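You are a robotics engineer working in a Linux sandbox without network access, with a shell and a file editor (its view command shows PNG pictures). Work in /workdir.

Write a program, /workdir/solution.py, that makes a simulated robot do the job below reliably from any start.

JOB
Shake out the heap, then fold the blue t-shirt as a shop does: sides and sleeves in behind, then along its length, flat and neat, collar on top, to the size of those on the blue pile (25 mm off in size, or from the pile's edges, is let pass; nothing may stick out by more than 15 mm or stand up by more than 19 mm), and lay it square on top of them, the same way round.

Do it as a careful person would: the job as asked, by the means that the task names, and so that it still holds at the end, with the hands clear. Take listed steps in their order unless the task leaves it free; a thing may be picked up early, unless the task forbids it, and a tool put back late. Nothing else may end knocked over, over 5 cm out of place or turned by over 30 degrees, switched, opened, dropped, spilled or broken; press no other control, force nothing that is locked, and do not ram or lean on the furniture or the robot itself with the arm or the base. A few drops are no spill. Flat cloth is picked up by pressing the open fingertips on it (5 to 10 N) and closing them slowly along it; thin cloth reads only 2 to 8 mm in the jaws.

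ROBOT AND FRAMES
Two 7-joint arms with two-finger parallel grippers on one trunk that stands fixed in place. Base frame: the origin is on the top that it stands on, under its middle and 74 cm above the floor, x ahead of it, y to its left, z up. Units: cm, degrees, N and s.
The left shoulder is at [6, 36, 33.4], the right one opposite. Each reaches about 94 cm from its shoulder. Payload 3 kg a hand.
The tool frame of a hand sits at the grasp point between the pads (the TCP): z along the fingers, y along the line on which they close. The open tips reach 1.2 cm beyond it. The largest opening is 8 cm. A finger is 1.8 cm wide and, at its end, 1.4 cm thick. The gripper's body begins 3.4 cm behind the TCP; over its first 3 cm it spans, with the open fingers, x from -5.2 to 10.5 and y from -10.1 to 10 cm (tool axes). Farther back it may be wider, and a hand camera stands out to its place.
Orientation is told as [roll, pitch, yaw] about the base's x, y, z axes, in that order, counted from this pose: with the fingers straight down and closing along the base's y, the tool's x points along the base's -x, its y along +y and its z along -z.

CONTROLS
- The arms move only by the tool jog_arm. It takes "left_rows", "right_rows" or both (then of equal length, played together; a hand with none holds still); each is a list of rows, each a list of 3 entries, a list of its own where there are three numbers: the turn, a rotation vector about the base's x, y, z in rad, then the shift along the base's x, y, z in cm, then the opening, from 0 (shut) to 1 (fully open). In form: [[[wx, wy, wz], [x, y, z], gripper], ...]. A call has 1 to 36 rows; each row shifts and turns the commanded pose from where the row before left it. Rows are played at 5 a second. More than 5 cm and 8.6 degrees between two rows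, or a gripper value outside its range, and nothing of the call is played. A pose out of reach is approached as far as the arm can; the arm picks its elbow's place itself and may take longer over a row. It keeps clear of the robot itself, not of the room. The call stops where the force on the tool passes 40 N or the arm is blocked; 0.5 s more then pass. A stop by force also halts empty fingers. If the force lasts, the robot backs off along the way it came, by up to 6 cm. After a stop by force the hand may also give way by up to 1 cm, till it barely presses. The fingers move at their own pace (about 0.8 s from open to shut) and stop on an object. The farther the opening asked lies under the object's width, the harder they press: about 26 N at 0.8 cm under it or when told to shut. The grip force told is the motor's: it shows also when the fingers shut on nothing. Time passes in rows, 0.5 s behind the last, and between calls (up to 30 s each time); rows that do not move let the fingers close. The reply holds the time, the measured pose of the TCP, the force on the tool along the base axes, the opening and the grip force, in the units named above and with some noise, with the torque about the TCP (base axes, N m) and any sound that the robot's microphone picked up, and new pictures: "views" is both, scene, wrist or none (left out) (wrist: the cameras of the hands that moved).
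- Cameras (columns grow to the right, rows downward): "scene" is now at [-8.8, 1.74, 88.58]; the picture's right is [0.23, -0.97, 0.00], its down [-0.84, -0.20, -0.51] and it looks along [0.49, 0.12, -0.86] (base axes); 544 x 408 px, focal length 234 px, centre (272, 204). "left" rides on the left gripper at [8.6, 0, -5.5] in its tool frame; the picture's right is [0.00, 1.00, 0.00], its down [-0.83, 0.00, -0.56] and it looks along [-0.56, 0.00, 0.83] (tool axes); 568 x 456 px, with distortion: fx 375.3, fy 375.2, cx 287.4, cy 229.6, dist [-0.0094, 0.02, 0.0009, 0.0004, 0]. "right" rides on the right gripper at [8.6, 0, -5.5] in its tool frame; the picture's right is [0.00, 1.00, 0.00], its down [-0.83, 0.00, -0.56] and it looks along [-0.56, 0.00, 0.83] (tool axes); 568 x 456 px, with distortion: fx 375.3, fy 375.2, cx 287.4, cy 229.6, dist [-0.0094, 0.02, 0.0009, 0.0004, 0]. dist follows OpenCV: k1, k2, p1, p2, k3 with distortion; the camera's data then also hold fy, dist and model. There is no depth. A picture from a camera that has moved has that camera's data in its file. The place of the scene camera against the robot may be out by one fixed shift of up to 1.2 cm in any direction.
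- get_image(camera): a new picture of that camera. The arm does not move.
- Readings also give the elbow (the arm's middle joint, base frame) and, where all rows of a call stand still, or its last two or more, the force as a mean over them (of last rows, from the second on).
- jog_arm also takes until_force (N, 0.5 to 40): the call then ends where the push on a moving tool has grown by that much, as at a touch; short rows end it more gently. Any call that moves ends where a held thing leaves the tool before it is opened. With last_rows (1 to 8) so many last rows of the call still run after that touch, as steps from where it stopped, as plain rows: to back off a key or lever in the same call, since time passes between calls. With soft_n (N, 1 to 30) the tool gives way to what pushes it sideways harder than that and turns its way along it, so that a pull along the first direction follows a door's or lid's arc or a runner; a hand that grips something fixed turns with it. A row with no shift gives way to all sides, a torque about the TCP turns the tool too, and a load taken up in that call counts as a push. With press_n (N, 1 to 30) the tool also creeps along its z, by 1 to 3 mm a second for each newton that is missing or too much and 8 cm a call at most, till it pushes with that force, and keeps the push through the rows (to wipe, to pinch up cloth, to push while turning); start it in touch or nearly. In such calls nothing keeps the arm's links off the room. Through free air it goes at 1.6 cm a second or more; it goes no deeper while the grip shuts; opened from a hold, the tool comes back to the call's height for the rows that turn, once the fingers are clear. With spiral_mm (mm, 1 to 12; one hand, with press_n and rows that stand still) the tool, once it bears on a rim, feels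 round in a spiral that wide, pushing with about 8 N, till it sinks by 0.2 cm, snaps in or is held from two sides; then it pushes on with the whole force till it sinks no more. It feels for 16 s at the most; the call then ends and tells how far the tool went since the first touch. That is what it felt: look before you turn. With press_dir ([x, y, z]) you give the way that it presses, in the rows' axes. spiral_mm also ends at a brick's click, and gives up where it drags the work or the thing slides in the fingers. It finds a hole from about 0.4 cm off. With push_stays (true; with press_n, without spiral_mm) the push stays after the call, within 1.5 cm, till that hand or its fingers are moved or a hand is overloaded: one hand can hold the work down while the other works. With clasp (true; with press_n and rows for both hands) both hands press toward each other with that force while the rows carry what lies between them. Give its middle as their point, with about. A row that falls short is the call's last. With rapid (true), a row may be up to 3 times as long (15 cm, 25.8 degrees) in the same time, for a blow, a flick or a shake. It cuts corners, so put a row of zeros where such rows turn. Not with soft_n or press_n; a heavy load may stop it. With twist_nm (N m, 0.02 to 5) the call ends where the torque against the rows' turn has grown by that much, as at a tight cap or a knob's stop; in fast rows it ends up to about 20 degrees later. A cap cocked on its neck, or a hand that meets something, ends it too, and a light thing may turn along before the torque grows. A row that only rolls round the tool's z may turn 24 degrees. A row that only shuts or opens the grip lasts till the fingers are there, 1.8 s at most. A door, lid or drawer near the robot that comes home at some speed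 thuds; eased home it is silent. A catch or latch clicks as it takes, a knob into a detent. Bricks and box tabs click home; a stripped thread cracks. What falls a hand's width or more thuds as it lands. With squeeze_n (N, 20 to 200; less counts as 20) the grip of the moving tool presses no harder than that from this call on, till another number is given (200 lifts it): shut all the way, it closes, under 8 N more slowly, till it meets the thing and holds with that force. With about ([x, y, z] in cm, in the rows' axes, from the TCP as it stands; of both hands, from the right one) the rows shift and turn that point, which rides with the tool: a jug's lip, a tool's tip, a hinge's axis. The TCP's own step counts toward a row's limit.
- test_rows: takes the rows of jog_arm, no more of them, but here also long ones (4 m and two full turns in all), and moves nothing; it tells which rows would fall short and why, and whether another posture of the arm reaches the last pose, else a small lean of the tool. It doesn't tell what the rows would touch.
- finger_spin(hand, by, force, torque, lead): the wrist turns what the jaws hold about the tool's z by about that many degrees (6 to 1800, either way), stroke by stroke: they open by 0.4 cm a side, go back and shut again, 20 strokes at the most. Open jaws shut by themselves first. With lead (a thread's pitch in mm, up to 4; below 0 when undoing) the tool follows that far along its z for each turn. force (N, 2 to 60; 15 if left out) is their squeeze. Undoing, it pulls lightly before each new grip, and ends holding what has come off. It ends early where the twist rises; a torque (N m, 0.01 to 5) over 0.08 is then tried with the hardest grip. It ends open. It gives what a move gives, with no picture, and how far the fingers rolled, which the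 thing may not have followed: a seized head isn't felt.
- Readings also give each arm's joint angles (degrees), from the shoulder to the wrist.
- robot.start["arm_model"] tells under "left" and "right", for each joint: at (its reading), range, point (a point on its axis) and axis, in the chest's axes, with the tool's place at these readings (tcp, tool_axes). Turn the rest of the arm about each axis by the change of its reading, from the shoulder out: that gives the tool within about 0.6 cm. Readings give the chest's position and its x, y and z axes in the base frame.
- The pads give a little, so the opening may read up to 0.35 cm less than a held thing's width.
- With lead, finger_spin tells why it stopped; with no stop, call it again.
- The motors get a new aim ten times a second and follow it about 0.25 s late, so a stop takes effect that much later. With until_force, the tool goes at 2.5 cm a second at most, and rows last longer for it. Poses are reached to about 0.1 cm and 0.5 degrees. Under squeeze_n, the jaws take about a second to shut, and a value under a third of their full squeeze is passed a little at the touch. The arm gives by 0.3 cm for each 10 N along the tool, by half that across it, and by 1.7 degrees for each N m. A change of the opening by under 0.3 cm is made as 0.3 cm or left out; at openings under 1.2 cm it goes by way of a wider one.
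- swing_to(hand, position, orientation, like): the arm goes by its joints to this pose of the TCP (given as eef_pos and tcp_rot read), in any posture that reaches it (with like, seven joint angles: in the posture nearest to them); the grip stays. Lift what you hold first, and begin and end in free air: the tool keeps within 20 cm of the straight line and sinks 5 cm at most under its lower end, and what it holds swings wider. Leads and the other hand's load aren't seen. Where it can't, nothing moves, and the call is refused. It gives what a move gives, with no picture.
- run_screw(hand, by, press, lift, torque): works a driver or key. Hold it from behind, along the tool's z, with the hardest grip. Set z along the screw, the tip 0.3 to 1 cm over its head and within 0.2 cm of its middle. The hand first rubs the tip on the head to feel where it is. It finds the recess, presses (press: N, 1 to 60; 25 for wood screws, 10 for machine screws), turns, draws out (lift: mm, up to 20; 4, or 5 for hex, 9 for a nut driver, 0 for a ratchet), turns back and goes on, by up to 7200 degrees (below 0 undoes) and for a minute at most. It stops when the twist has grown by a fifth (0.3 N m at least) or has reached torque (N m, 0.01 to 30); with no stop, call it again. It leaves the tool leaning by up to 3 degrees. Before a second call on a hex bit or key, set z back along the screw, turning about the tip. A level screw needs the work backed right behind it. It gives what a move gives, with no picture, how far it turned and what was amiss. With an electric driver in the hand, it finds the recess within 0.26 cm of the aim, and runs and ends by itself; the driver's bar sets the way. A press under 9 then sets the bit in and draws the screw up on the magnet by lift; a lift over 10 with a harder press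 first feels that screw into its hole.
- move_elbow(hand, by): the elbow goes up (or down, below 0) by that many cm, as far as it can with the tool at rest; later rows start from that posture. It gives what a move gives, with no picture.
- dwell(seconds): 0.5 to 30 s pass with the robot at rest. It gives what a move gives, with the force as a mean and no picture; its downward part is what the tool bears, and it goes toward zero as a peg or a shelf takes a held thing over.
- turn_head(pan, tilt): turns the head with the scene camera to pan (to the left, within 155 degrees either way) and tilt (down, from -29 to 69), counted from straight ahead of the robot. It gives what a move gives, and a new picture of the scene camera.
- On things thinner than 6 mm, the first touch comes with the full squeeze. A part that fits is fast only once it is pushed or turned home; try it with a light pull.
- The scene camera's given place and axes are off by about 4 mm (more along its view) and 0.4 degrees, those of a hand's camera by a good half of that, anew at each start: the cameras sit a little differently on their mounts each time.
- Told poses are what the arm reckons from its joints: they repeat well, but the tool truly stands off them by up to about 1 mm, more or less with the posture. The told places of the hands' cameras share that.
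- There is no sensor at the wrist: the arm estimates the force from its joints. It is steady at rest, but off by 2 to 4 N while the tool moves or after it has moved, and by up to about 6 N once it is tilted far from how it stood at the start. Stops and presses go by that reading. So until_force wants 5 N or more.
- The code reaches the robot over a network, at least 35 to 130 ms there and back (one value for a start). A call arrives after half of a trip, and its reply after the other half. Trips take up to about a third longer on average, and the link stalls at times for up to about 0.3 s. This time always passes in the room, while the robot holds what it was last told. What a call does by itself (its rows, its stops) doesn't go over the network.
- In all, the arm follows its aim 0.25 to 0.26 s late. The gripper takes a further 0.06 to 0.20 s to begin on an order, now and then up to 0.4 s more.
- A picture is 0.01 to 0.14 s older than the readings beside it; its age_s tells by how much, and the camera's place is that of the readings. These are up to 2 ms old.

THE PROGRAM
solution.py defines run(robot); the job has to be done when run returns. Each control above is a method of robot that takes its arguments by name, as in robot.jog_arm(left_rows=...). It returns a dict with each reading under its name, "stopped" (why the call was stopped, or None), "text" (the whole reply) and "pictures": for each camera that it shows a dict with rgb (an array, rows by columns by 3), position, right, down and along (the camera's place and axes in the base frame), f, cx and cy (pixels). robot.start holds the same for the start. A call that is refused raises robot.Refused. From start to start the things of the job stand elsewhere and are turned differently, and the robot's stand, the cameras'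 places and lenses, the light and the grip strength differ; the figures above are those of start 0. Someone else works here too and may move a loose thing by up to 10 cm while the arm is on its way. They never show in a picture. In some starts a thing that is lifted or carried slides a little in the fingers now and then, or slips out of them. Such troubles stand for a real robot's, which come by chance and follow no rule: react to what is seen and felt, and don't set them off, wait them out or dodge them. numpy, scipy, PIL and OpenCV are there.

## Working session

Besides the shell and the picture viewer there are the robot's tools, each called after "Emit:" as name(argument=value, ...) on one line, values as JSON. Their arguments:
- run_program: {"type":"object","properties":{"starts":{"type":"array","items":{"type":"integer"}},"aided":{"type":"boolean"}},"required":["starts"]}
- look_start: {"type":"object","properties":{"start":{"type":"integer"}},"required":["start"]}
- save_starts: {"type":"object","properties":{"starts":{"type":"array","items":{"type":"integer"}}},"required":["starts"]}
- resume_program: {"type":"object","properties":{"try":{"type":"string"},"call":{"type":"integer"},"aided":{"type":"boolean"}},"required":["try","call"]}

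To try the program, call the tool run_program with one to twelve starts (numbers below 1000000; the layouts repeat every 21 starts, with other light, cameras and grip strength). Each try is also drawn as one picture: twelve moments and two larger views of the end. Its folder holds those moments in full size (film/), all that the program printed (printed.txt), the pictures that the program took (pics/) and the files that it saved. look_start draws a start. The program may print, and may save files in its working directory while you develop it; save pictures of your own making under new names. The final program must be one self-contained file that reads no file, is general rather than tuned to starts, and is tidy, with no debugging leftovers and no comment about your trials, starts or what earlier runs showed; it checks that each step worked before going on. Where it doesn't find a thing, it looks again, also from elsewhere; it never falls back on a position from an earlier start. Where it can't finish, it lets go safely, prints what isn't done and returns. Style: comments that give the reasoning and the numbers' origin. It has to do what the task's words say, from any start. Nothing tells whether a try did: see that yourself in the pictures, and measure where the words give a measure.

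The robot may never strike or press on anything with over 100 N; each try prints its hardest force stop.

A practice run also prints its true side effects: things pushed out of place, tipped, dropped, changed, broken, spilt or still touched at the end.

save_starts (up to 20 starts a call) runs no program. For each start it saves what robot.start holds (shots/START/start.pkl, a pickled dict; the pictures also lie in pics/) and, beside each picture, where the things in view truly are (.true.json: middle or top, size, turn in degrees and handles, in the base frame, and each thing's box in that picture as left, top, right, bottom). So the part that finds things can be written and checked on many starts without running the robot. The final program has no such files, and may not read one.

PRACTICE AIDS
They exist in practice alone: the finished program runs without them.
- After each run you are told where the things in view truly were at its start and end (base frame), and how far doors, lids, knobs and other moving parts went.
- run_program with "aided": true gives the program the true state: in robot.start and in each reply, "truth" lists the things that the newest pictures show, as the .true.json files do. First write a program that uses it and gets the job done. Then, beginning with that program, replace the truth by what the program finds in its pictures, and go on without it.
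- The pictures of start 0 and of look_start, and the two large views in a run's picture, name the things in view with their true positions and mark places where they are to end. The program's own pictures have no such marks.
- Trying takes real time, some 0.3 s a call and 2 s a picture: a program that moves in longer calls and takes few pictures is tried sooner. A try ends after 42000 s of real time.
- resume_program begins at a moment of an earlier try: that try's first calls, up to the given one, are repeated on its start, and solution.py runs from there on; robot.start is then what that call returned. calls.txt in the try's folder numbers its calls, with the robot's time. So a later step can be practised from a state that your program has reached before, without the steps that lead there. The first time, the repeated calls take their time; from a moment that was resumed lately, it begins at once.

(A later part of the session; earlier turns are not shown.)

```bash
cd /workdir; cat src/d_cloth.py
```

```text
# ---------------------------------------------------------------- handling cloth

def pinch(bot, targets, opening, roomy=False):
    """Press the open fingertips on the cloth and close them; targets is {hand: (TCP, tool axes)}.
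    The tips reach 1.2 cm past the TCP and the arm gives 0.3 cm for 10 N, so a TCP at 1.2 to 1.6,
    by the cloth's thickness, presses with 5 to 10 N."""
    poses = {}
    for h, (p, R) in targets.items():
        # Lean only about the closing line, so that both fingers touch, and keep their edges' height.
        R = bot.arm[h].eased(np.add(p, [0, 0, 3]), R, axis=R[:, 1], roomy=roomy)
        poses[h] = np.add(p, [0, 0, 1.2 * (-R[2, 2] - 1) + 0.9 * abs(R[2, 0])]), R
    bot.move(**{h: (p + [0, 0, 7], R, opening) for h, (p, R) in poses.items()}, **FAST)
    # Slowly over the last 2 cm, or the touch is a blow; then shut by 1 cm a row, sinking a trace.
    steps = [(z, opening) for z in (2, 1.2, 0.7, 0.35, 0.1, 0, 0)]
    steps += [(-0.01 * k, g) for k, g in enumerate(np.arange(opening - 0.12, 0.15, -0.12), 1)]
    steps.append((steps[-1][0], 0))
    if bot.move(**{h: [(p + [0, 0, z], R, g) for z, g in steps] for h, (p, R) in poses.items()}, ease=False, touch=True):
        bot.jog(poses, [0.1, 0])  # too much cloth under the tips: ease off, and shut


def pinch_corner(bot, hand, p, R):
    pinch(bot, {hand: (p, R)}, 1.0, roomy=True)
    bot.check_hold([hand])


def pinch_through(bot, targets, opening, least, inward=(0, 0, 0)):
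    """Pinch with both hands. A hand that reads less than it should has caught only the upper
    layers: it tries again with a wider bite, shifted by inward. Gives the number of shifts."""
    shifts = both(lambda h: 0)
    for _ in range(3):
        pinch(bot, targets, opening)
        bot.jog(targets, [0.8, 0, 0, 0])  # the reading settles only once the tips are off the table
        targets = {h: (np.add(p, np.multiply(inward, SIDE[h])), R) for h, (p, R) in targets.items()
                   if bot.state[h + '_opening'] < least[h]}
        if not targets or max(shifts.values()) == 2:
            break
        bot.move(**{h: [(None, None, opening), (None, None, opening)] for h in targets})
        shifts.update({h: shifts[h] + 1 for h in targets})
        opening = min(opening + 0.22, 1)
    bot.check_hold()
    return sum(shifts.values())


def shake(bot, hands, views='none'):
    bot.jog(hands, [-11, 0, 11, 0] * 2, rapid=True, views=views)
    bot.check_hold(hands)


def widen(bot, span, **options):
    """Draw the hands apart along y to that span, or till the cloth is taut; gives the span reached.
    8 N is twice the error of the force reading, and stretches the knit by about 4 cm."""
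    more = (span - bot.pos('left')[1] + bot.pos('right')[1]) / 2
    bot.move(**both(lambda h: (bot.pos(h) + [0, SIDE[h] * more, 0], None, 0)),
             step=0.5, ease=False, touch=True, until_force=8, **options)
    bot.check_hold()
    return bot.pos('left')[1] - bot.pos('right')[1]


def release(bot, opening, *shifts):
    """Open no wider than needed and leave by these shifts, so as not to disturb the cloth."""
    at = both(bot.pos)
    bot.move(**both(lambda h: [(None, None, opening)] + [(at[h] + s, None, opening) for s in shifts]), ease=False)


def withdraw(bot):
    """After a failure: set down what is held, and take the arms up to where they began."""
    start, at = bot.robot.start, both(bot.pos)
    back = max(0, np.mean([at[h][0] for h in HANDS]) - 40)  # so that nothing falls over the far edge
    down = {h: ([at[h][0] - back, at[h][1], min(at[h][2], 20)], bot.rot(h), 0) for h in HANDS if bot.holds(h)}
    for step in (lambda h: down.get(h, (None, None, None)),
                 lambda h: (None, None, 1),
                 lambda h: ([*bot.pos(h)[:2], max(bot.pos(h)[2], 22)], bot.rot(h), 1)):
        try:
            bot.move(**both(step), touch=True)
        except Failed:
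            continue
    waiting = [h for h in HANDS if not bot.swing(h, start, start[h + '_joint angles'])]
    for h in waiting:  # the other arm may have been in its way
        bot.swing(h, start, start[h + '_joint angles'])


# ---------------------------------------------------------------- shaking out

SIDE_SPAN = 54.6  # hem corner to sleeve corner along one side, just taut, with the lead below
LONG_SPAN = 77.0  # draws the diagonal taut, which is the longest way across the shirt
LEAD = 10.0  # the sleeve's corner stands out this far past the side seam, so it is held higher


def pick_up(bot):
    """Take the loose shirt with the right hand by the tip that lies farthest from its middle."""
    for elsewhere in (None, (39, 35), (30, -15)):
        things = (look(bot, elsewhere, 1.0) if elsewhere else survey(bot, 1.0)).things(bot.pile)
        if things and things[0].sum() * CELL ** 2 > 250:  # even a tight heap covers more
            break
    else:
        raise Failed('the shirt was not found')
    points = MAP[things[0]]
    middle = points.mean(0)
    points = points[(points[:, 0] > 18) & (points[:, 0] < 56) & (np.abs(points[:, 1] + 2) < 38)]  # in reach
    if not len(points):
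        raise Failed('the shirt lies out of reach')
    spot, way = corner(points, points[np.argmax(np.linalg.norm(points - middle, axis=1))] - middle)
    R = tool(nearest_angle(way + 90, 45, 180))
    bot.move(left=([47, 42, 40], across('left'), 1), right=([40, -12, 28], R, 1), **FAST)
    bot.move(right=([*spot, 20], R, 1), **FAST)
    pinch_corner(bot, 'right', [*spot, 1.45], R)


def take_lowest(bot, hand):
    """Shake the shirt from one hand and trail it over the table. The tip that hung lowest is a
    corner, and the other hand takes it."""
    s, other, p = SIDE[hand], OTHER[hand], bot.pos(hand)
    middle = 0 if hand == 'right' else -10  # keeps the shirt off the pile
    bot.move(**{hand: [([max(p[0], 36), 0.7 * p[1], max(p[2], 35)], None, 0),
                       ([46, middle - 10 * s, 80], across(hand, 10, 65), 0)],
                other: [(None, None, 1), ([47, -33 * s, 36], across(other), 1)]}, **FAST)
    shake(bot, [hand])
    bot.move(**{hand: ([46, middle + 38 * s, 40], across(hand, -10, 10), 0),
                other: ([46, middle - 18 * s, 30], across(other, 0, -10), 1)}, views='wrist')
    bot.check_hold([hand])
    points = View(bot.state['pictures'][other], 0.5).shirt(bot.pile)[0]
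    spot, way = corner(points, [-0.1, -s])
    pinch_corner(bot, other, [*spot, 1.3], tool(nearest_angle(way, 90 * s, 180)))


def hold_up(bot):
    """Stretch the shirt between the hands, shake it, and tell from its outline how it is held.
    Gives that, and how far below the hands the corner hangs that is to be taken next."""
    def hands(span, lead=0, middle=0):
        return both(lambda h: ([47, middle + SIDE[h] * span / 2, 60 + lead * (h == 'right')], across(h, -12, 20), 0))

    apart = np.linalg.norm(bot.pos('left') - bot.pos('right'))
    bot.move(**hands(np.clip(apart - 1, 26, 50)), rapid=True, step=7, turn=14)
    span = widen(bot, LONG_SPAN)
    long = span > 63  # a side is taut at 60 or less, the two sleeves at 66 or more
    bot.move(**(hands(span - 3) if long else hands(min(span - 2, SIDE_SPAN), LEAD, -3)))
    shake(bot, HANDS, views='scene')
    depth, ink = hanging_outline(bot)
    lowest = depth.max()

    def at(percent, within=4):
        return np.median(depth[percent - within:percent + within + 1])

    if lowest < 24:  # even folded in half, the shirt would hang lower
        return 'tangled', lowest
    if long and min(at(25), at(75)) > 43:  # between the sleeves hangs the body's whole length
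        return 'sleeves', at(50, 20)
    if long and lowest > 35 and min(at(10), at(90)) < 20:  # beside a hem corner hangs only a thin wedge
        return 'diagonal' if at(10, 8) < at(90, 8) else 'mirrored', lowest
    # Under a side hangs the body's width of 48, then the other sleeve, then the shoulders.
    if not long and span > 49 and 30 < at(37, 12) < 51 and lowest > 55 and depth.argmax() > 55 and at(90) > 40:
        return 'side, front' if ink > 0.008 else 'side, back', at(30, 10)  # the print is 3 to 6 % of the front
    return 'other', lowest


def change_corner(bot, hand, slant, depth):
    """Trail the shirt's lower edge onto the table. While the other hand keeps it up, this one lets
    go and takes the corner that hung lowest, counting slant cm more for each cm to the left."""
    s, y = SIDE[hand], both(lambda h: bot.pos(h)[1] - SIDE[h])
    x = 25 if hand == 'right' else 29  # the lowest point touches down here, still within reach
    bot.move(**both(lambda h: [([x, y[h], depth + 4], across(h, -42, 10), 0),
                               ([x + 3, y[h], depth - 3], across(h, -42, 10), 0),
                               ([50, y[h], max(depth + x - 49, 6)], across(h, -15, 10), 0)]))
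    bot.check_hold([OTHER[hand]])
    bot.move(**{hand: [(None, None, 1), (bot.pos(hand) + [0, 0, 8], None, 1),
                       ([36, 6 * s + 11 * slant, 32], tool(-80 * s, -20, 14 * s), 1)]}, views='wrist', **FAST)
    spot, way = corner(View(bot.state['pictures'][hand], 0.5).shirt(bot.pile)[0], [-1, slant])
    pinch_corner(bot, hand, [*spot, 1.3], tool(nearest_angle(way, -45 * s, 90)))


# For each hold: the hand that changes, and the slant that singles out its next corner. The way leads
# from the mirrored diagonal to both sleeves, on to a diagonal, and on to a side. From a side that
# shows the back, the other hem corner gives the other diagonal.
NEXT = {'mirrored': ('right', -0.6), 'sleeves': ('left', 1), 'diagonal': ('right', 0.6), 'side, back': ('left', 1)}


def shake_out(bot):
    """Work from whatever the hands hold to the side hold with the print toward the robot."""
    took, mishaps = [], 0  # the hands in the order in which they took hold
    if all(bot.holds(h) for h in HANDS):  # a grip left from a failed fold is not at a corner
        bot.move(left=(None, None, 1))
    for _ in range(20):
        try:
            holding = [h for h in HANDS if bot.holds(h)]
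            if not holding:
                took.append('right')
                pick_up(bot)
            elif len(holding) == 1:
                took.append(OTHER[holding[0]])
                take_lowest(bot, holding[0])
            else:
                hold, depth = hold_up(bot)
                if hold == 'side, front' and len(set(took)) == 2:
                    return
                if hold == 'tangled':  # the hand that has more layers lets go
                    bot.move(**{max(HANDS, key=lambda h: bot.state[h + '_opening']): (None, None, 1)})
                    continue
                hand, slant = NEXT.get(hold, (None, 0))
                if hand is None or took[-2:] == [hand, hand]:  # the older grip may be a poor one
                    hand = OTHER[took[-1]]
                    slant = 0.6 * SIDE[hand]
                took.append(hand)
                change_corner(bot, hand, slant, depth)
            mishaps = 0
        except Failed as why:
            print('Taking hold again:', why)
            mishaps += 1
            if mishaps > 1:
                withdraw(bot)
    raise Failed('the shirt could not be shaken out')


# ---------------------------------------------------------------- folding

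FAR_EDGE = 53.5  # of the folded shirt; the table ends at 57


def lay_face_up(bot):
    """Let the lower part sink onto the table near the robot, and draw the held side out from there.
    That lays the far half flat, which is where the fold line is."""
    y, lead, end = both(lambda h: bot.pos(h)[1]), {'left': 0, 'right': LEAD}, {'left': 53, 'right': 58}
    bot.move(**both(lambda h: [([25, y[h], 57 + lead[h]], across(h, -40, 10), 0),
                               ([25, y[h], 32 + lead[h]], across(h, -42, 5), 0),
                               ([25 + lead[h] / 2, y[h], 25 + lead[h] / 2], across(h, -42, 5), 0),
                               ([end[h] - 8, y[h], 10], across(h, -30), 0),
                               ([end[h], y[h] - 0.6 * SIDE[h], 3], across(h, -25), 0)]))  # slack, or it snaps back
    bot.check_hold()
    release(bot, 0.5, [2, 0, 3], [3, 0, 12])


def fold_line(bot):
    """The ends of the line on which the far side folds. The body is 48 wide and the pile 28, so at
    the hem the line runs 9.7 inside the side seam. The shoulder has no such edge and lies askew:
    there the line passes 22.3 from the sleeve's outer corner, along the shoulder's outline."""
    points, lines = survey(bot, 0.3).shirt(bot.pile)
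    if not lines:
        raise Failed('the print does not face up')
    hem = points[points[:, 0] > 38, 1].max(initial=-99)
    seam = np.median([extent(points, 1, hem - d)[1] for d in range(5, 18)])
    cuff = points[np.argmax(points @ [1, -0.3])]
    ring = points[np.abs(np.linalg.norm(points - cuff, axis=1) - 22.3) < 0.3]
    bot.require(seam > 49 and cuff[0] > 53 and cuff[1] < hem - 42, 'the side was not laid flat')
    return {'left': np.array([seam - 9.7, extent(points, 0, seam - 9.7)[1]]), 'right': ring[ring[:, 1].argmin()]}


def fold_sides(bot):
    """Lift the shirt by the fold line: the far side and sleeve drop behind. Lower it toward the
    robot till just the folded width still hangs, so that the near side and sleeve lie face down,
    and lay the front over them."""
    opening = 0.58  # gathers 4.6 cm: enough to hold both layers, little enough for a sharp fold
    ends = fold_line(bot)
    # At the hem, the back may end short of the front. Both together read 3 mm or more, one 2.5.
    spots = {'left': [*ends['left'] - [0, 3], 1.2], 'right': [*ends['right'] + [0, 1.6], 1.3]}
    bot.move(**both(lambda h: ([*spots[h][:2], 22], across(h), opening)), **FAST)
    shifts = pinch_through(bot, both(lambda h: (spots[h], across(h))), opening, {'left': 0.27, 'right': 0.13}, (0, -1.5, 0))

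    # The near fold's bend takes up 0.8 of the way out, and the fold's top is inside the jaws.
    near, hanging = FAR_EDGE - bot.pile.width - 0.8, bot.pile.width + 0.4

    def way(span, *stations):
        return both(lambda h: [([x, -7 + SIDE[h] * span / 2, z], across(h, lean), 0) for x, z, lean in stations])

    top = (near + 23, 52, -5)
    lay = [(near + 9, hanging + 11, -25), (near - 2, hanging, -40), (near + 4, hanging - 6, -40),
           (near + hanging - 6, 6, -30), (near + hanging, 2.4, -30)]
    bot.move(**way(np.linalg.norm(bot.pos('left') - bot.pos('right')), (42, 25, -10), top))
    bot.prepare(**way(60, top, *lay))
    span = widen(bot, 63.4 - 1.5 * shifts, views='scene')  # the line's 68, less the ends beyond the pinches
    # The hem hangs straight down, by 38, only if its back was caught along with its front.
    bot.require(np.median(hanging_outline(bot)[0][2:7]) > 30, 'the hem was not caught by both layers')
    bot.move(**way(span - 0.7, *lay))
    bot.check_hold()
    release(bot, 0.35, [2.5, 0, 0.3], [5, 0, 1.5], [5, 0, 12])


def see_strip(bot):
    """Check the strip. Gives the half that is to lie on top, as a rectangle as wide as the strip
    is at the fold, and where the print begins in it."""
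    points, lines = survey(bot, 1.0).shirt(bot.pile)
    pile = bot.pile
    ys = np.arange(points[:, 1].min() + 8, points[:, 1].max() - 3)
    if len(ys) < 40 or not lines:
        raise Failed('the sides were not folded in')
    slope, x = np.polyfit(ys, [extent(points, 1, y).mean() for y in ys], 1)
    axis = Rect((x, 0), heading((slope, 1)))
    points, ink = axis.local(points), axis.local(np.vstack(lines))
    collar, hem = points[:, 0].min(), points[:, 0].max()
    length = pile.length - 0.9  # the fold's bend adds the rest
    widths = [np.ptp(extent(points, 0, collar + d)) for d in np.arange(8, length)]
    bot.require(abs(np.median(widths) - pile.width) < 2.3, 'the shirt is not as wide as the pile')
    bot.require(np.abs(points[:, 1]).max() < np.median(widths) / 2 + 2, 'a corner sticks out at the side')
    bot.require(62 < hem - collar < 2 * length + 2, 'the shirt does not lie at its full length')
    bot.require(abs(ink[:, 1].min() + ink[:, 1].max()) / 2 < 3, 'the print is not in the middle')
    edges = extent(points, 0, collar + length)
    top = Rect(axis.at(collar + length / 2, edges.mean()), axis.angle, length, np.ptp(edges))
    return top, print_start(ink) - [collar + length / 2, edges.mean()]


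def print_start(ink):
    """The middle of the print's upper edge, in the axes that its points are given in."""
    return np.array([np.percentile(ink[:, 0], 1), np.mean(np.percentile(ink[:, 1], [1, 99]))])


def by_the_sides(rect, width, near):
    """Poses for holding a folded shirt of that width by its two sides, 1.6 cm inside them, at a
    place along the rectangle. The hands lean apart to make room for their bodies, and both
    cameras face away from the robot."""
    def pose(hand, along, z, lean=0, stretch=0):
        side = 1 if hand == near else -1
        apart = 5 if hand == near else 20 if hand == 'right' else 12
        return (np.r_[rect.at(along, side * (width - 3.2 + stretch) / 2), z],
                tool(rect.angle + 90, *(lean * rect.u - side * apart * rect.v)), 0)
    return pose


def take_by_the_sides(bot, pose, along, z, opening):
    """Here the shirt is four to six layers thick, which read 5 mm or more."""
    bot.move(**both(lambda h: (pose(h, along, 24)[0] + [0, 14 * SIDE[h], 0], pose(h, along, 24)[1], opening)), **FAST)
    bot.move(**both(lambda h: (*pose(h, along, 16)[:2], opening)), **FAST)
    pinch_through(bot, both(lambda h: pose(h, along, z)[:2]), opening, both(lambda h: 0.45))


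def leave_by_the_sides(bot, way):
    bot.check_hold()
    try:
        release(bot, 0.5, [0, 0, 0], [*way, 4], [*way, 9])
        bot.move(**both(lambda h: (bot.pos(h) + [0, 14 * SIDE[h], 9], None, 1)), **FAST)
        bot.move(left=([48, 30, 40], tool(-30, -10), 1), right=ASIDE, **FAST)
    except Failed:  # the arms were in each other's way; the shirt is none the worse for it
        withdraw(bot)


def fold_length(bot, top):
    """Lift the strip by the fold and carry that over the collar, which draws the hem half in.
    Coming back on an arc about the collar lays the upper half flat over it. The hem half is left
    doubled; it straightens when the shirt is drawn onto the pile."""
    pose, fold = by_the_sides(top, top.width, near='left'), top.length / 2
    take_by_the_sides(bot, pose, fold, 1.4, 0.85)  # a wide bite, to get all six layers
    bot.move(**both(lambda h: [pose(h, fold, 6, 0, 0.6), pose(h, fold - 22, 24, -30 * (h == 'left'), 1)]))
    bot.check_hold()
    bot.move(**both(lambda h: [pose(h, fold - back, z, -15, 1) for back, z in ((11, 24), (4.5, 14), (2.5, 3))]))
    leave_by_the_sides(bot, top.u)


def see_packet(bot, top):
    """Check the folded shirt on the table. Gives its rectangle, as wide as it is at the fold."""
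    points = look(bot, top.centre + [0, 12], 2.0).shirt(bot.pile)[0]
    packet = Rect.around(points, top.angle)
    bot.require(abs(packet.length - top.length + 1) < 4 and packet.width < bot.pile.width + 3,
                'the shirt did not fold cleanly along its length')
    edges = extent(packet.local(points), 0, packet.length / 2 - 3)
    return Rect(packet.at(0, edges.mean()), packet.angle, packet.length, np.ptp(edges))


def draw_onto_pile(bot, packet):
    """Take the folded shirt by its fold and draw it up the pile's collar end and along the pile.
    With the fold held 17 cm up, the trailing half of the shirt keeps to the surface, whose drag
    pulls the layers straight."""
    opening, pile = 0.65, bot.pile
    start, over = by_the_sides(packet, packet.width, 'right'), by_the_sides(pile, packet.width, 'right')
    fold = packet.length / 2 + 0.4 - 4 * opening  # one finger comes down just on the fold
    take_by_the_sides(bot, start, fold, 1.6, opening)
    bot.move(**both(lambda h: [start(h, fold + 1, 6, 0, 0.6), over(h, -20, 17, 0, 1)]))
    bot.check_hold()
    end = pile.length / 2 - 3.6  # the fold unfurls this far ahead of the fingers
    bot.move(**both(lambda h: [over(h, -8, 17, 0, 1), over(h, 4, 17, 5, 1), over(h, end, PILE_TOP + 3, 15, 1)]), step=3)
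    leave_by_the_sides(bot, pile.u)


def check_stack(bot, print_place):
    """The shirt has the pile's colour, so its place on the pile is told by its print, and what
    sticks out by the outline of both."""
    pile = bot.pile
    look(bot, pile.centre, STACK_TOP)
    outline, face = (View(bot.state['pictures']['left'], z) for z in (STACK_TOP, PILE_TOP + 2.5))
    stack = max(outline.things(), key=lambda thing: (pile.outside(MAP[thing]) < 0).sum(), default=None)
    ink = MAP[face.ink & (pile.outside(MAP) < 0)]
    if stack is None or len(ink) < 50:
        raise Failed('the shirt is not seen on the pile')
    bot.require(pile.outside(MAP[stack]).max() < 2.2, 'the shirt sticks out over the pile')
    bot.require(np.abs(print_start(pile.local(ink)) - print_place).max() < 2.5, 'the shirt is not square on the pile')


def set_aside(bot):
    """Lift the shirt in the right hand till it hangs free, and lower it into a heap on the right."""
    p = bot.pos('right')
    bot.move(right=[([max(p[0], 36), p[1], 35], None, 0), ([46, 0, 80], across('right', 10, 65), 0),
                    ([46, -32, 70], across('right', 10, 20), 0), ([42, -36, 14], across('right', -10), 0), (None, None, 1), ASIDE])


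def clear_pile(bot):
    """Take a badly laid shirt off the pile, and set it down on the right."""
    pile = bot.pile
    for along in (-12, 0, 10):
        spot, R = pile.at(along, 0), across('right')
        if not look(bot, pile.centre, 1.0).things(None):
            continue
        bot.move(left=([47, 55, 40], across('left'), 1), right=([*spot, 22], R, 1), **FAST)
        bot.move(right=([*spot, PILE_TOP + 1], R, 1), step=0.5, touch=True, until_force=7)
        bot.jog(['right'], [0])
        if bot.holds('right'):
            return set_aside(bot)
        bot.move(right=[(None, None, 1), ([*spot, 22], R, 1), ASIDE])


# ---------------------------------------------------------------- the job

ATTEMPTS = 4


def fold_and_stack(bot):
    if bot.home:
        clear_pile(bot)
        see_pile(bot, PILE_TOP)
        return_pile(bot, PILE_TOP)
    shake_out(bot)
    lay_face_up(bot)
    fold_sides(bot)
    top, print_place = see_strip(bot)
    fold_length(bot, top)
    fetch_pile(bot, see_packet(bot, top))
    draw_onto_pile(bot, see_packet(bot, top))
    check_stack(bot, print_place)


def run(robot):
    bot, undone = Bot(robot), []
    try:
        bot.call('turn_head', pan=0, tilt=55)  # takes in the table and a shirt held up over it
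        bot.pile = find_pile(bot)
        for attempt in range(1, ATTEMPTS + 1):
            bot.flaws = undone if attempt == ATTEMPTS else None
            try:
                fold_and_stack(bot)
                break
            except Failed as why:
                print(f'Attempt {attempt} failed: {why}')
                if bot.home or attempt == ATTEMPTS or not any(bot.holds(h) for h in HANDS):
                    withdraw(bot)
        else:
            undone.append('the shirt is not folded and laid on the pile')
        if bot.home:
            return_pile(bot, STACK_TOP)
    except Failed as why:
        undone.append(str(why))
        withdraw(bot)
    print('Not done: ' + '; '.join(undone) if undone else 'The shirt lies folded on the pile.')
```

```bash
cd /workdir; cat t/dry_s.py; ls t; cat mk; cat t/sub.py; ls runs | tail; ls runs/020* | head -30
```

```text
import sys,time,pickle,copy; sys.path.insert(0,'/workdir')
import numpy as np, cv2, solution as core
from solution import both,Rect,MAP,heading,HANDS
from mock import Mock
np.set_printoptions(precision=1,suppress=True,linewidth=200)
Rect.__repr__=lambda s:'Rect(%.1f %.1f a=%.1f %.1fx%.1f)'%(*s.centre,s.angle,s.length,s.width)
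W={'shirt':None,'ink':None,'pile':None,'hangs':[]}
def disc(c,r): return np.linalg.norm(MAP-c,axis=2)<r
def box(r): return r.outside(MAP)<0
def spike(a,b,w=8):
    a,b=np.array(a,float),np.array(b,float); r=Rect(a,heading(b-a)); q=r.local(MAP); L=np.linalg.norm(b-a)
    return (q[...,0]>0)&(np.abs(q[...,1])<w*(1-q[...,0]/L))
def fake(picture,points):
    p=W['pile']; cloth=box(p); ink=box(Rect(p.at(8,0),p.angle,13,15))
    if W['shirt'] is not None: cloth=cloth|W['shirt']
    if W['ink'] is not None: ink=ink|W['ink']
    return cloth,ink
core.cloth_and_ink=fake
def before(name,f):
    g=getattr(core,name)
    def w(bot,*a,**k):
        if not QUIET: print('==',name,a if name in('push','take_lowest','change_corner') else '')
        m.stage=name; f(bot,*a,**k); return g(bot,*a,**k)
    setattr(core,name,w)
def after(name,f):
    g=getattr(core,name)
    def w(bot,*a,**k):
        r=g(bot,*a,**k); f(bot,*a,**k); return r
    setattr(core,name,w)
def S(shirt,ink=None): W['shirt'],W['ink']=shirt,ink
before('pick_up',lambda b:S(disc((43,10),9)|spike((43,10),TIP)))
before('take_lowest',lambda b,h:S(spike((46,-25),(47,3)) if h=='right' else spike((46,10),(48,-20))))
before('change_corner',lambda b,h,t,d:S(disc((40,0),12)|spike((40,0),(17,10) if h=='right' and t>0 else (24,-9) if h=='right' else (31,13))))
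before('hold_up',lambda b:W.update(now=W['hangs'].pop(0)))
before('lay_face_up',lambda b:0)
before("fold_sides",lambda b:S(box(Rect((42,-6),90,58,30)),box(Rect((30,-10),90,2.5,14))))
before('see_strip',lambda b:S(box(Rect((40,-8),90,68,27)),box(Rect((40,-16),90,13,15))))
before('fold_length',lambda b,t:0)
before('see_packet',lambda b,t:S(box(Rect((40,-25.3),90,33.5,27))))
before('draw_onto_pile',lambda b,p:0)
before('check_stack',lambda b,p:S(None))
before('clear_pile',lambda b:0)
before('slide_pile',lambda b,p:0)
def pushed(b,f):
    p=b.pile; W['pile']=p.moved(p.centre+RNG.normal(0,NOISE,2),p.angle+RNG.normal(0,3*NOISE)); print('   push',f,'->',W['pile'])
after('slide_pile',pushed)
H={'diagonal':(78,[2,8,16,40,43,42,41,37,31,22],0),'mirrored':(78,[2,8,16,40,43,42,41,37,31,22][::-1],0),'sleeves':(68,[6,40,55,54,53,52,51,50,49,50],.04),'sleeves-':(68,[6,40,55,54,53,52,51,50,49,50],0),'side':(58,[40,41,43,46,47,49,52,67,64,54],.04),'side-':(58,[40,41,43,46,47,49,52,67,64,54],0),'other':(45,[60]*10,0),'short':(68,[26]*10,0),'tangled':(68,[20]*10,0),'left':(58,[54,64,67,52,49,47,46,43,41,40],0)}
_widen=core.widen
core.widen=lambda b,span,**k:_widen(b,min(span,H[W['now']][0]) if span>70 else span,**k)
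def outline(bot):
    s,d,i=H[W['now']]; return np.interp(np.arange(101),np.arange(5,100,10),d),i
core.hanging_outline=outline
class M(Mock):
    def jog_arm(s,**k):
        import io,contextlib
        f=io.StringIO()
        with contextlib.redirect_stdout(f): r=Mock.jog_arm(s,**k)
        for l in f.getvalue().splitlines(): print(s.stage if QUIET else '',l)
        return r
def go(home,hangs,shot=0,tip=(29,17),quiet=True,noise=0,seed=0):
    global m,QUIET,TIP,NOISE,RNG
    QUIET,TIP,NOISE,RNG=quiet,tip,noise,np.random.default_rng(seed)
    W.update(pile=Rect(*home,35.2,27.5),hangs=list(hangs),shirt=None,ink=None)
    m=M(pickle.load(open('/workdir/shots/%d/start.pkl'%shot,'rb')),quiet); m.stage='start'
    t=time.process_time(); core.run(m); print('  home',home,'end',W['pile'],'t=%.0f cpu=%.0f'%(m.t,time.process_time()-t))
if __name__=='__main__':
    go(((35.1,51.9),1.7),['diagonal','side'],quiet=False)
allholds.py
cuff.py
cuff17.py
d10.py
d9.py
dry.py
dry2.py
dry3.py
dry_s.py
e1.py
held.py
hl.py
log.txt
plan.py
plan2.py
see.py
strips.py
sub.py
#!/bin/bash
cd /workdir; cat src/a_robot.py src/b_see.py src/c_pile.py src/d_cloth.py > core.py; cat core.py "$@" > solution.py
def sub(f,a,b):
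    f='/workdir/src/'+{'a':'a_robot.py','b':'b_see.py','c':'c_pile.py','d':'d_cloth.py'}.get(f,f)
    s=open(f).read(); assert s.count(a)==1,(f,a,s.count(a)); open(f,'w').write(s.replace(a,b))
020_start12
020_start14
020_start15
020_start17
020_start18
020_start19
020_start20
020_start3
020_start6
020_start9
runs/020_start0:
calls.txt
film
film.png
log.txt
pics
printed.txt
solution.py

runs/020_start11:
calls.txt
film
film.png
log.txt
pics
printed.txt
solution.py

runs/020_start12:
calls.txt
film
film.png
log.txt
pics
printed.txt
solution.py

runs/020_start14:
calls.txt
film
```

```bash
cd /workdir; cat runs/020_start0/printed.txt | cut -c1-220; cat mock.py | head -80
```

```text
 28 t=97 fold_line {'left': array([48.8, 20.5]), 'right': array([ 36.5, -36.5])} 
 32 t=112 pinch_through 0 [0.35, 0.32]
 39 t=129 see_strip (Rect(40.2 -22.6 a=89.8 34.3x26.0), array([1.6, 0.2])) ('top_z 3.1', None)
 44 t=142 pinch_through 0 [0.67, 0.64]
 51 t=161 see_packet Rect(40.9 -18.5 a=96.7 31.2x26.7) top_z 5.3
 78 t=233 see_packet Rect(40.9 -18.7 a=95.4 31.3x27.1) top_z 5.3
 87 t=253 pinch_through 1 [0.78, 0.67]
 96 t=271 check_stack  ('top_z 8.6', None)
125 t=345 return_pile  ('top_z 8.8', None)
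The shirt lies folded on the pile.
"""Kinematic dry run: checks a program's moves for reach, elbow place and row limits."""
import numpy as np, pickle, copy
from kin import *
class Refused(Exception): pass
def segdist(a,b,c,d):
    t=np.linspace(0,1,9)[:,None]; return np.linalg.norm((a+(b-a)*t)[:,None]-(c+(d-c)*t)[None],axis=2).min()
class Mock:
    Refused=Refused
    def __init__(s,st=None,quiet=False):
        s.start=st or pickle.load(open('/workdir/shots/0/start.pkl','rb')); s.t=0; s.quiet=quiet
        s.q={h:np.array(s.start[h+'_joint angles'],float) for h in ARM}
        s.g={h:s.start[h+'_opening']/8 for h in ARM}
    def state(s):
        r=dict(s.start); r['time']=s.t; r['stopped']=None; r['text']=''
        for h,a in ARM.items():
            p,R,P,_=a.fk(s.q[h]); r[h+'_eef_pos']=np.round(p,1).tolist(); r[h+'_tcp_rot']=np.round(to_rpy(R),1).tolist(); r[h+'_opening']=max(0.4,s.g[h]*8); r[h+'_joint angles']=s.q[h].tolist(); r[h+'_elbow']=P[3].tolist()
        return r
    def gap(s):
        S={}
        for h,a in ARM.items():
            p,R,P,_=a.fk(s.q[h]); z=R[:,2]; y=R[:,1]; x=R[:,0]
            S[h]=[(P[3],P[4],6),(P[4],P[6],6.5),(P[6],p-z*10,5),(p-z*7-y*7.5,p-z*7+y*7.5,3.2),(p-z*7,p-z*6+x*8.6,2.5),(p-z*3,p,1.5),(P[1],P[3],7),(P[0]*[1,1,0],P[0],8.5)]
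        return min((segdist(a,b,c,d)-r-t,i,j) for i,(a,b,r) in enumerate(S['left']) for j,(c,d,t) in enumerate(S['right']))
    def jog_arm(s,left_rows=None,right_rows=None,rapid=False,**k):
        R_={h:r for h,r in(('left',left_rows),('right',right_rows)) if r is not None}
        cur={h:ARM[h].fk(s.q[h])[:2] for h in R_}; worst={h:0 for h in R_}; E={h:[] for h in R_}; Q={h:[] for h in R_}; gap=(99,0,0)
        n=len(left_rows or right_rows); assert 1<=n<=36 and all(len(r)==n for r in R_.values())
        for i in range(n):
            for h,rows in R_.items():
                w,d,g=rows[i]; p,R=cur[h]
                assert np.linalg.norm(d)<=5*(3 if rapid else 1) and np.degrees(np.linalg.norm(w))<=8.6*(3 if rapid else 1) and 0<=g<=1
                p=p+d; R=Rot.from_rotvec(w).as_matrix()@R; s.g[h]=g; cur[h]=(p,R)
                s.q[h],e,er,P=ARM[h].ik(s.q[h],p,R); worst[h]=max(worst[h],e,er/3); E[h]+=[P[3],P[4]]; Q[h].append(s.q[h])
            gap=min(gap,s.gap())
        for h in R_:
            e=np.array(E[h]); q=np.array(Q[h])
            flags=('SHORT %.1f '%worst[h] if worst[h]>0.3 else '')+('WALL ' if e[:,0].min()<-12 or e[::2,1].min()<-40.5 or e[:,1].min()<-46 else '')+('GAP %.1f %d %d '%gap if gap[0]<3 else '')+('Q6 ' if q[:,5].min()<-10 else '')
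            if flags or not s.quiet: print('   t=%.0f'%s.t,h,np.round(cur[h][0]),'q',np.round(s.q[h]).astype(int),'min x %.0f min y %.0f q4 %.0f'%(e[:,0].min(),e[:,1].min(),q[:,3].max()),flags)
        s.t+=0.2*n+0.6
        return s.state()
    def swing_to(s,hand,position,orientation,like=None):
        if not s.quiet: print('   swing',hand,np.round(np.array(like)).astype(int))
        s.q[hand]=ARM[hand].ik(like,np.array(position),rpy(*orientation))[0]; s.t+=1.5; return s.state()
    def move_elbow(s,hand,by): s.t+=1; return s.state()
    def test_rows(s,**k): return {'text':''}
    def get_image(s,camera): return s.state()
    def turn_head(s,**k): s.t+=1.3; return s.state()
    def dwell(s,seconds): s.t+=seconds; return s.state()
```

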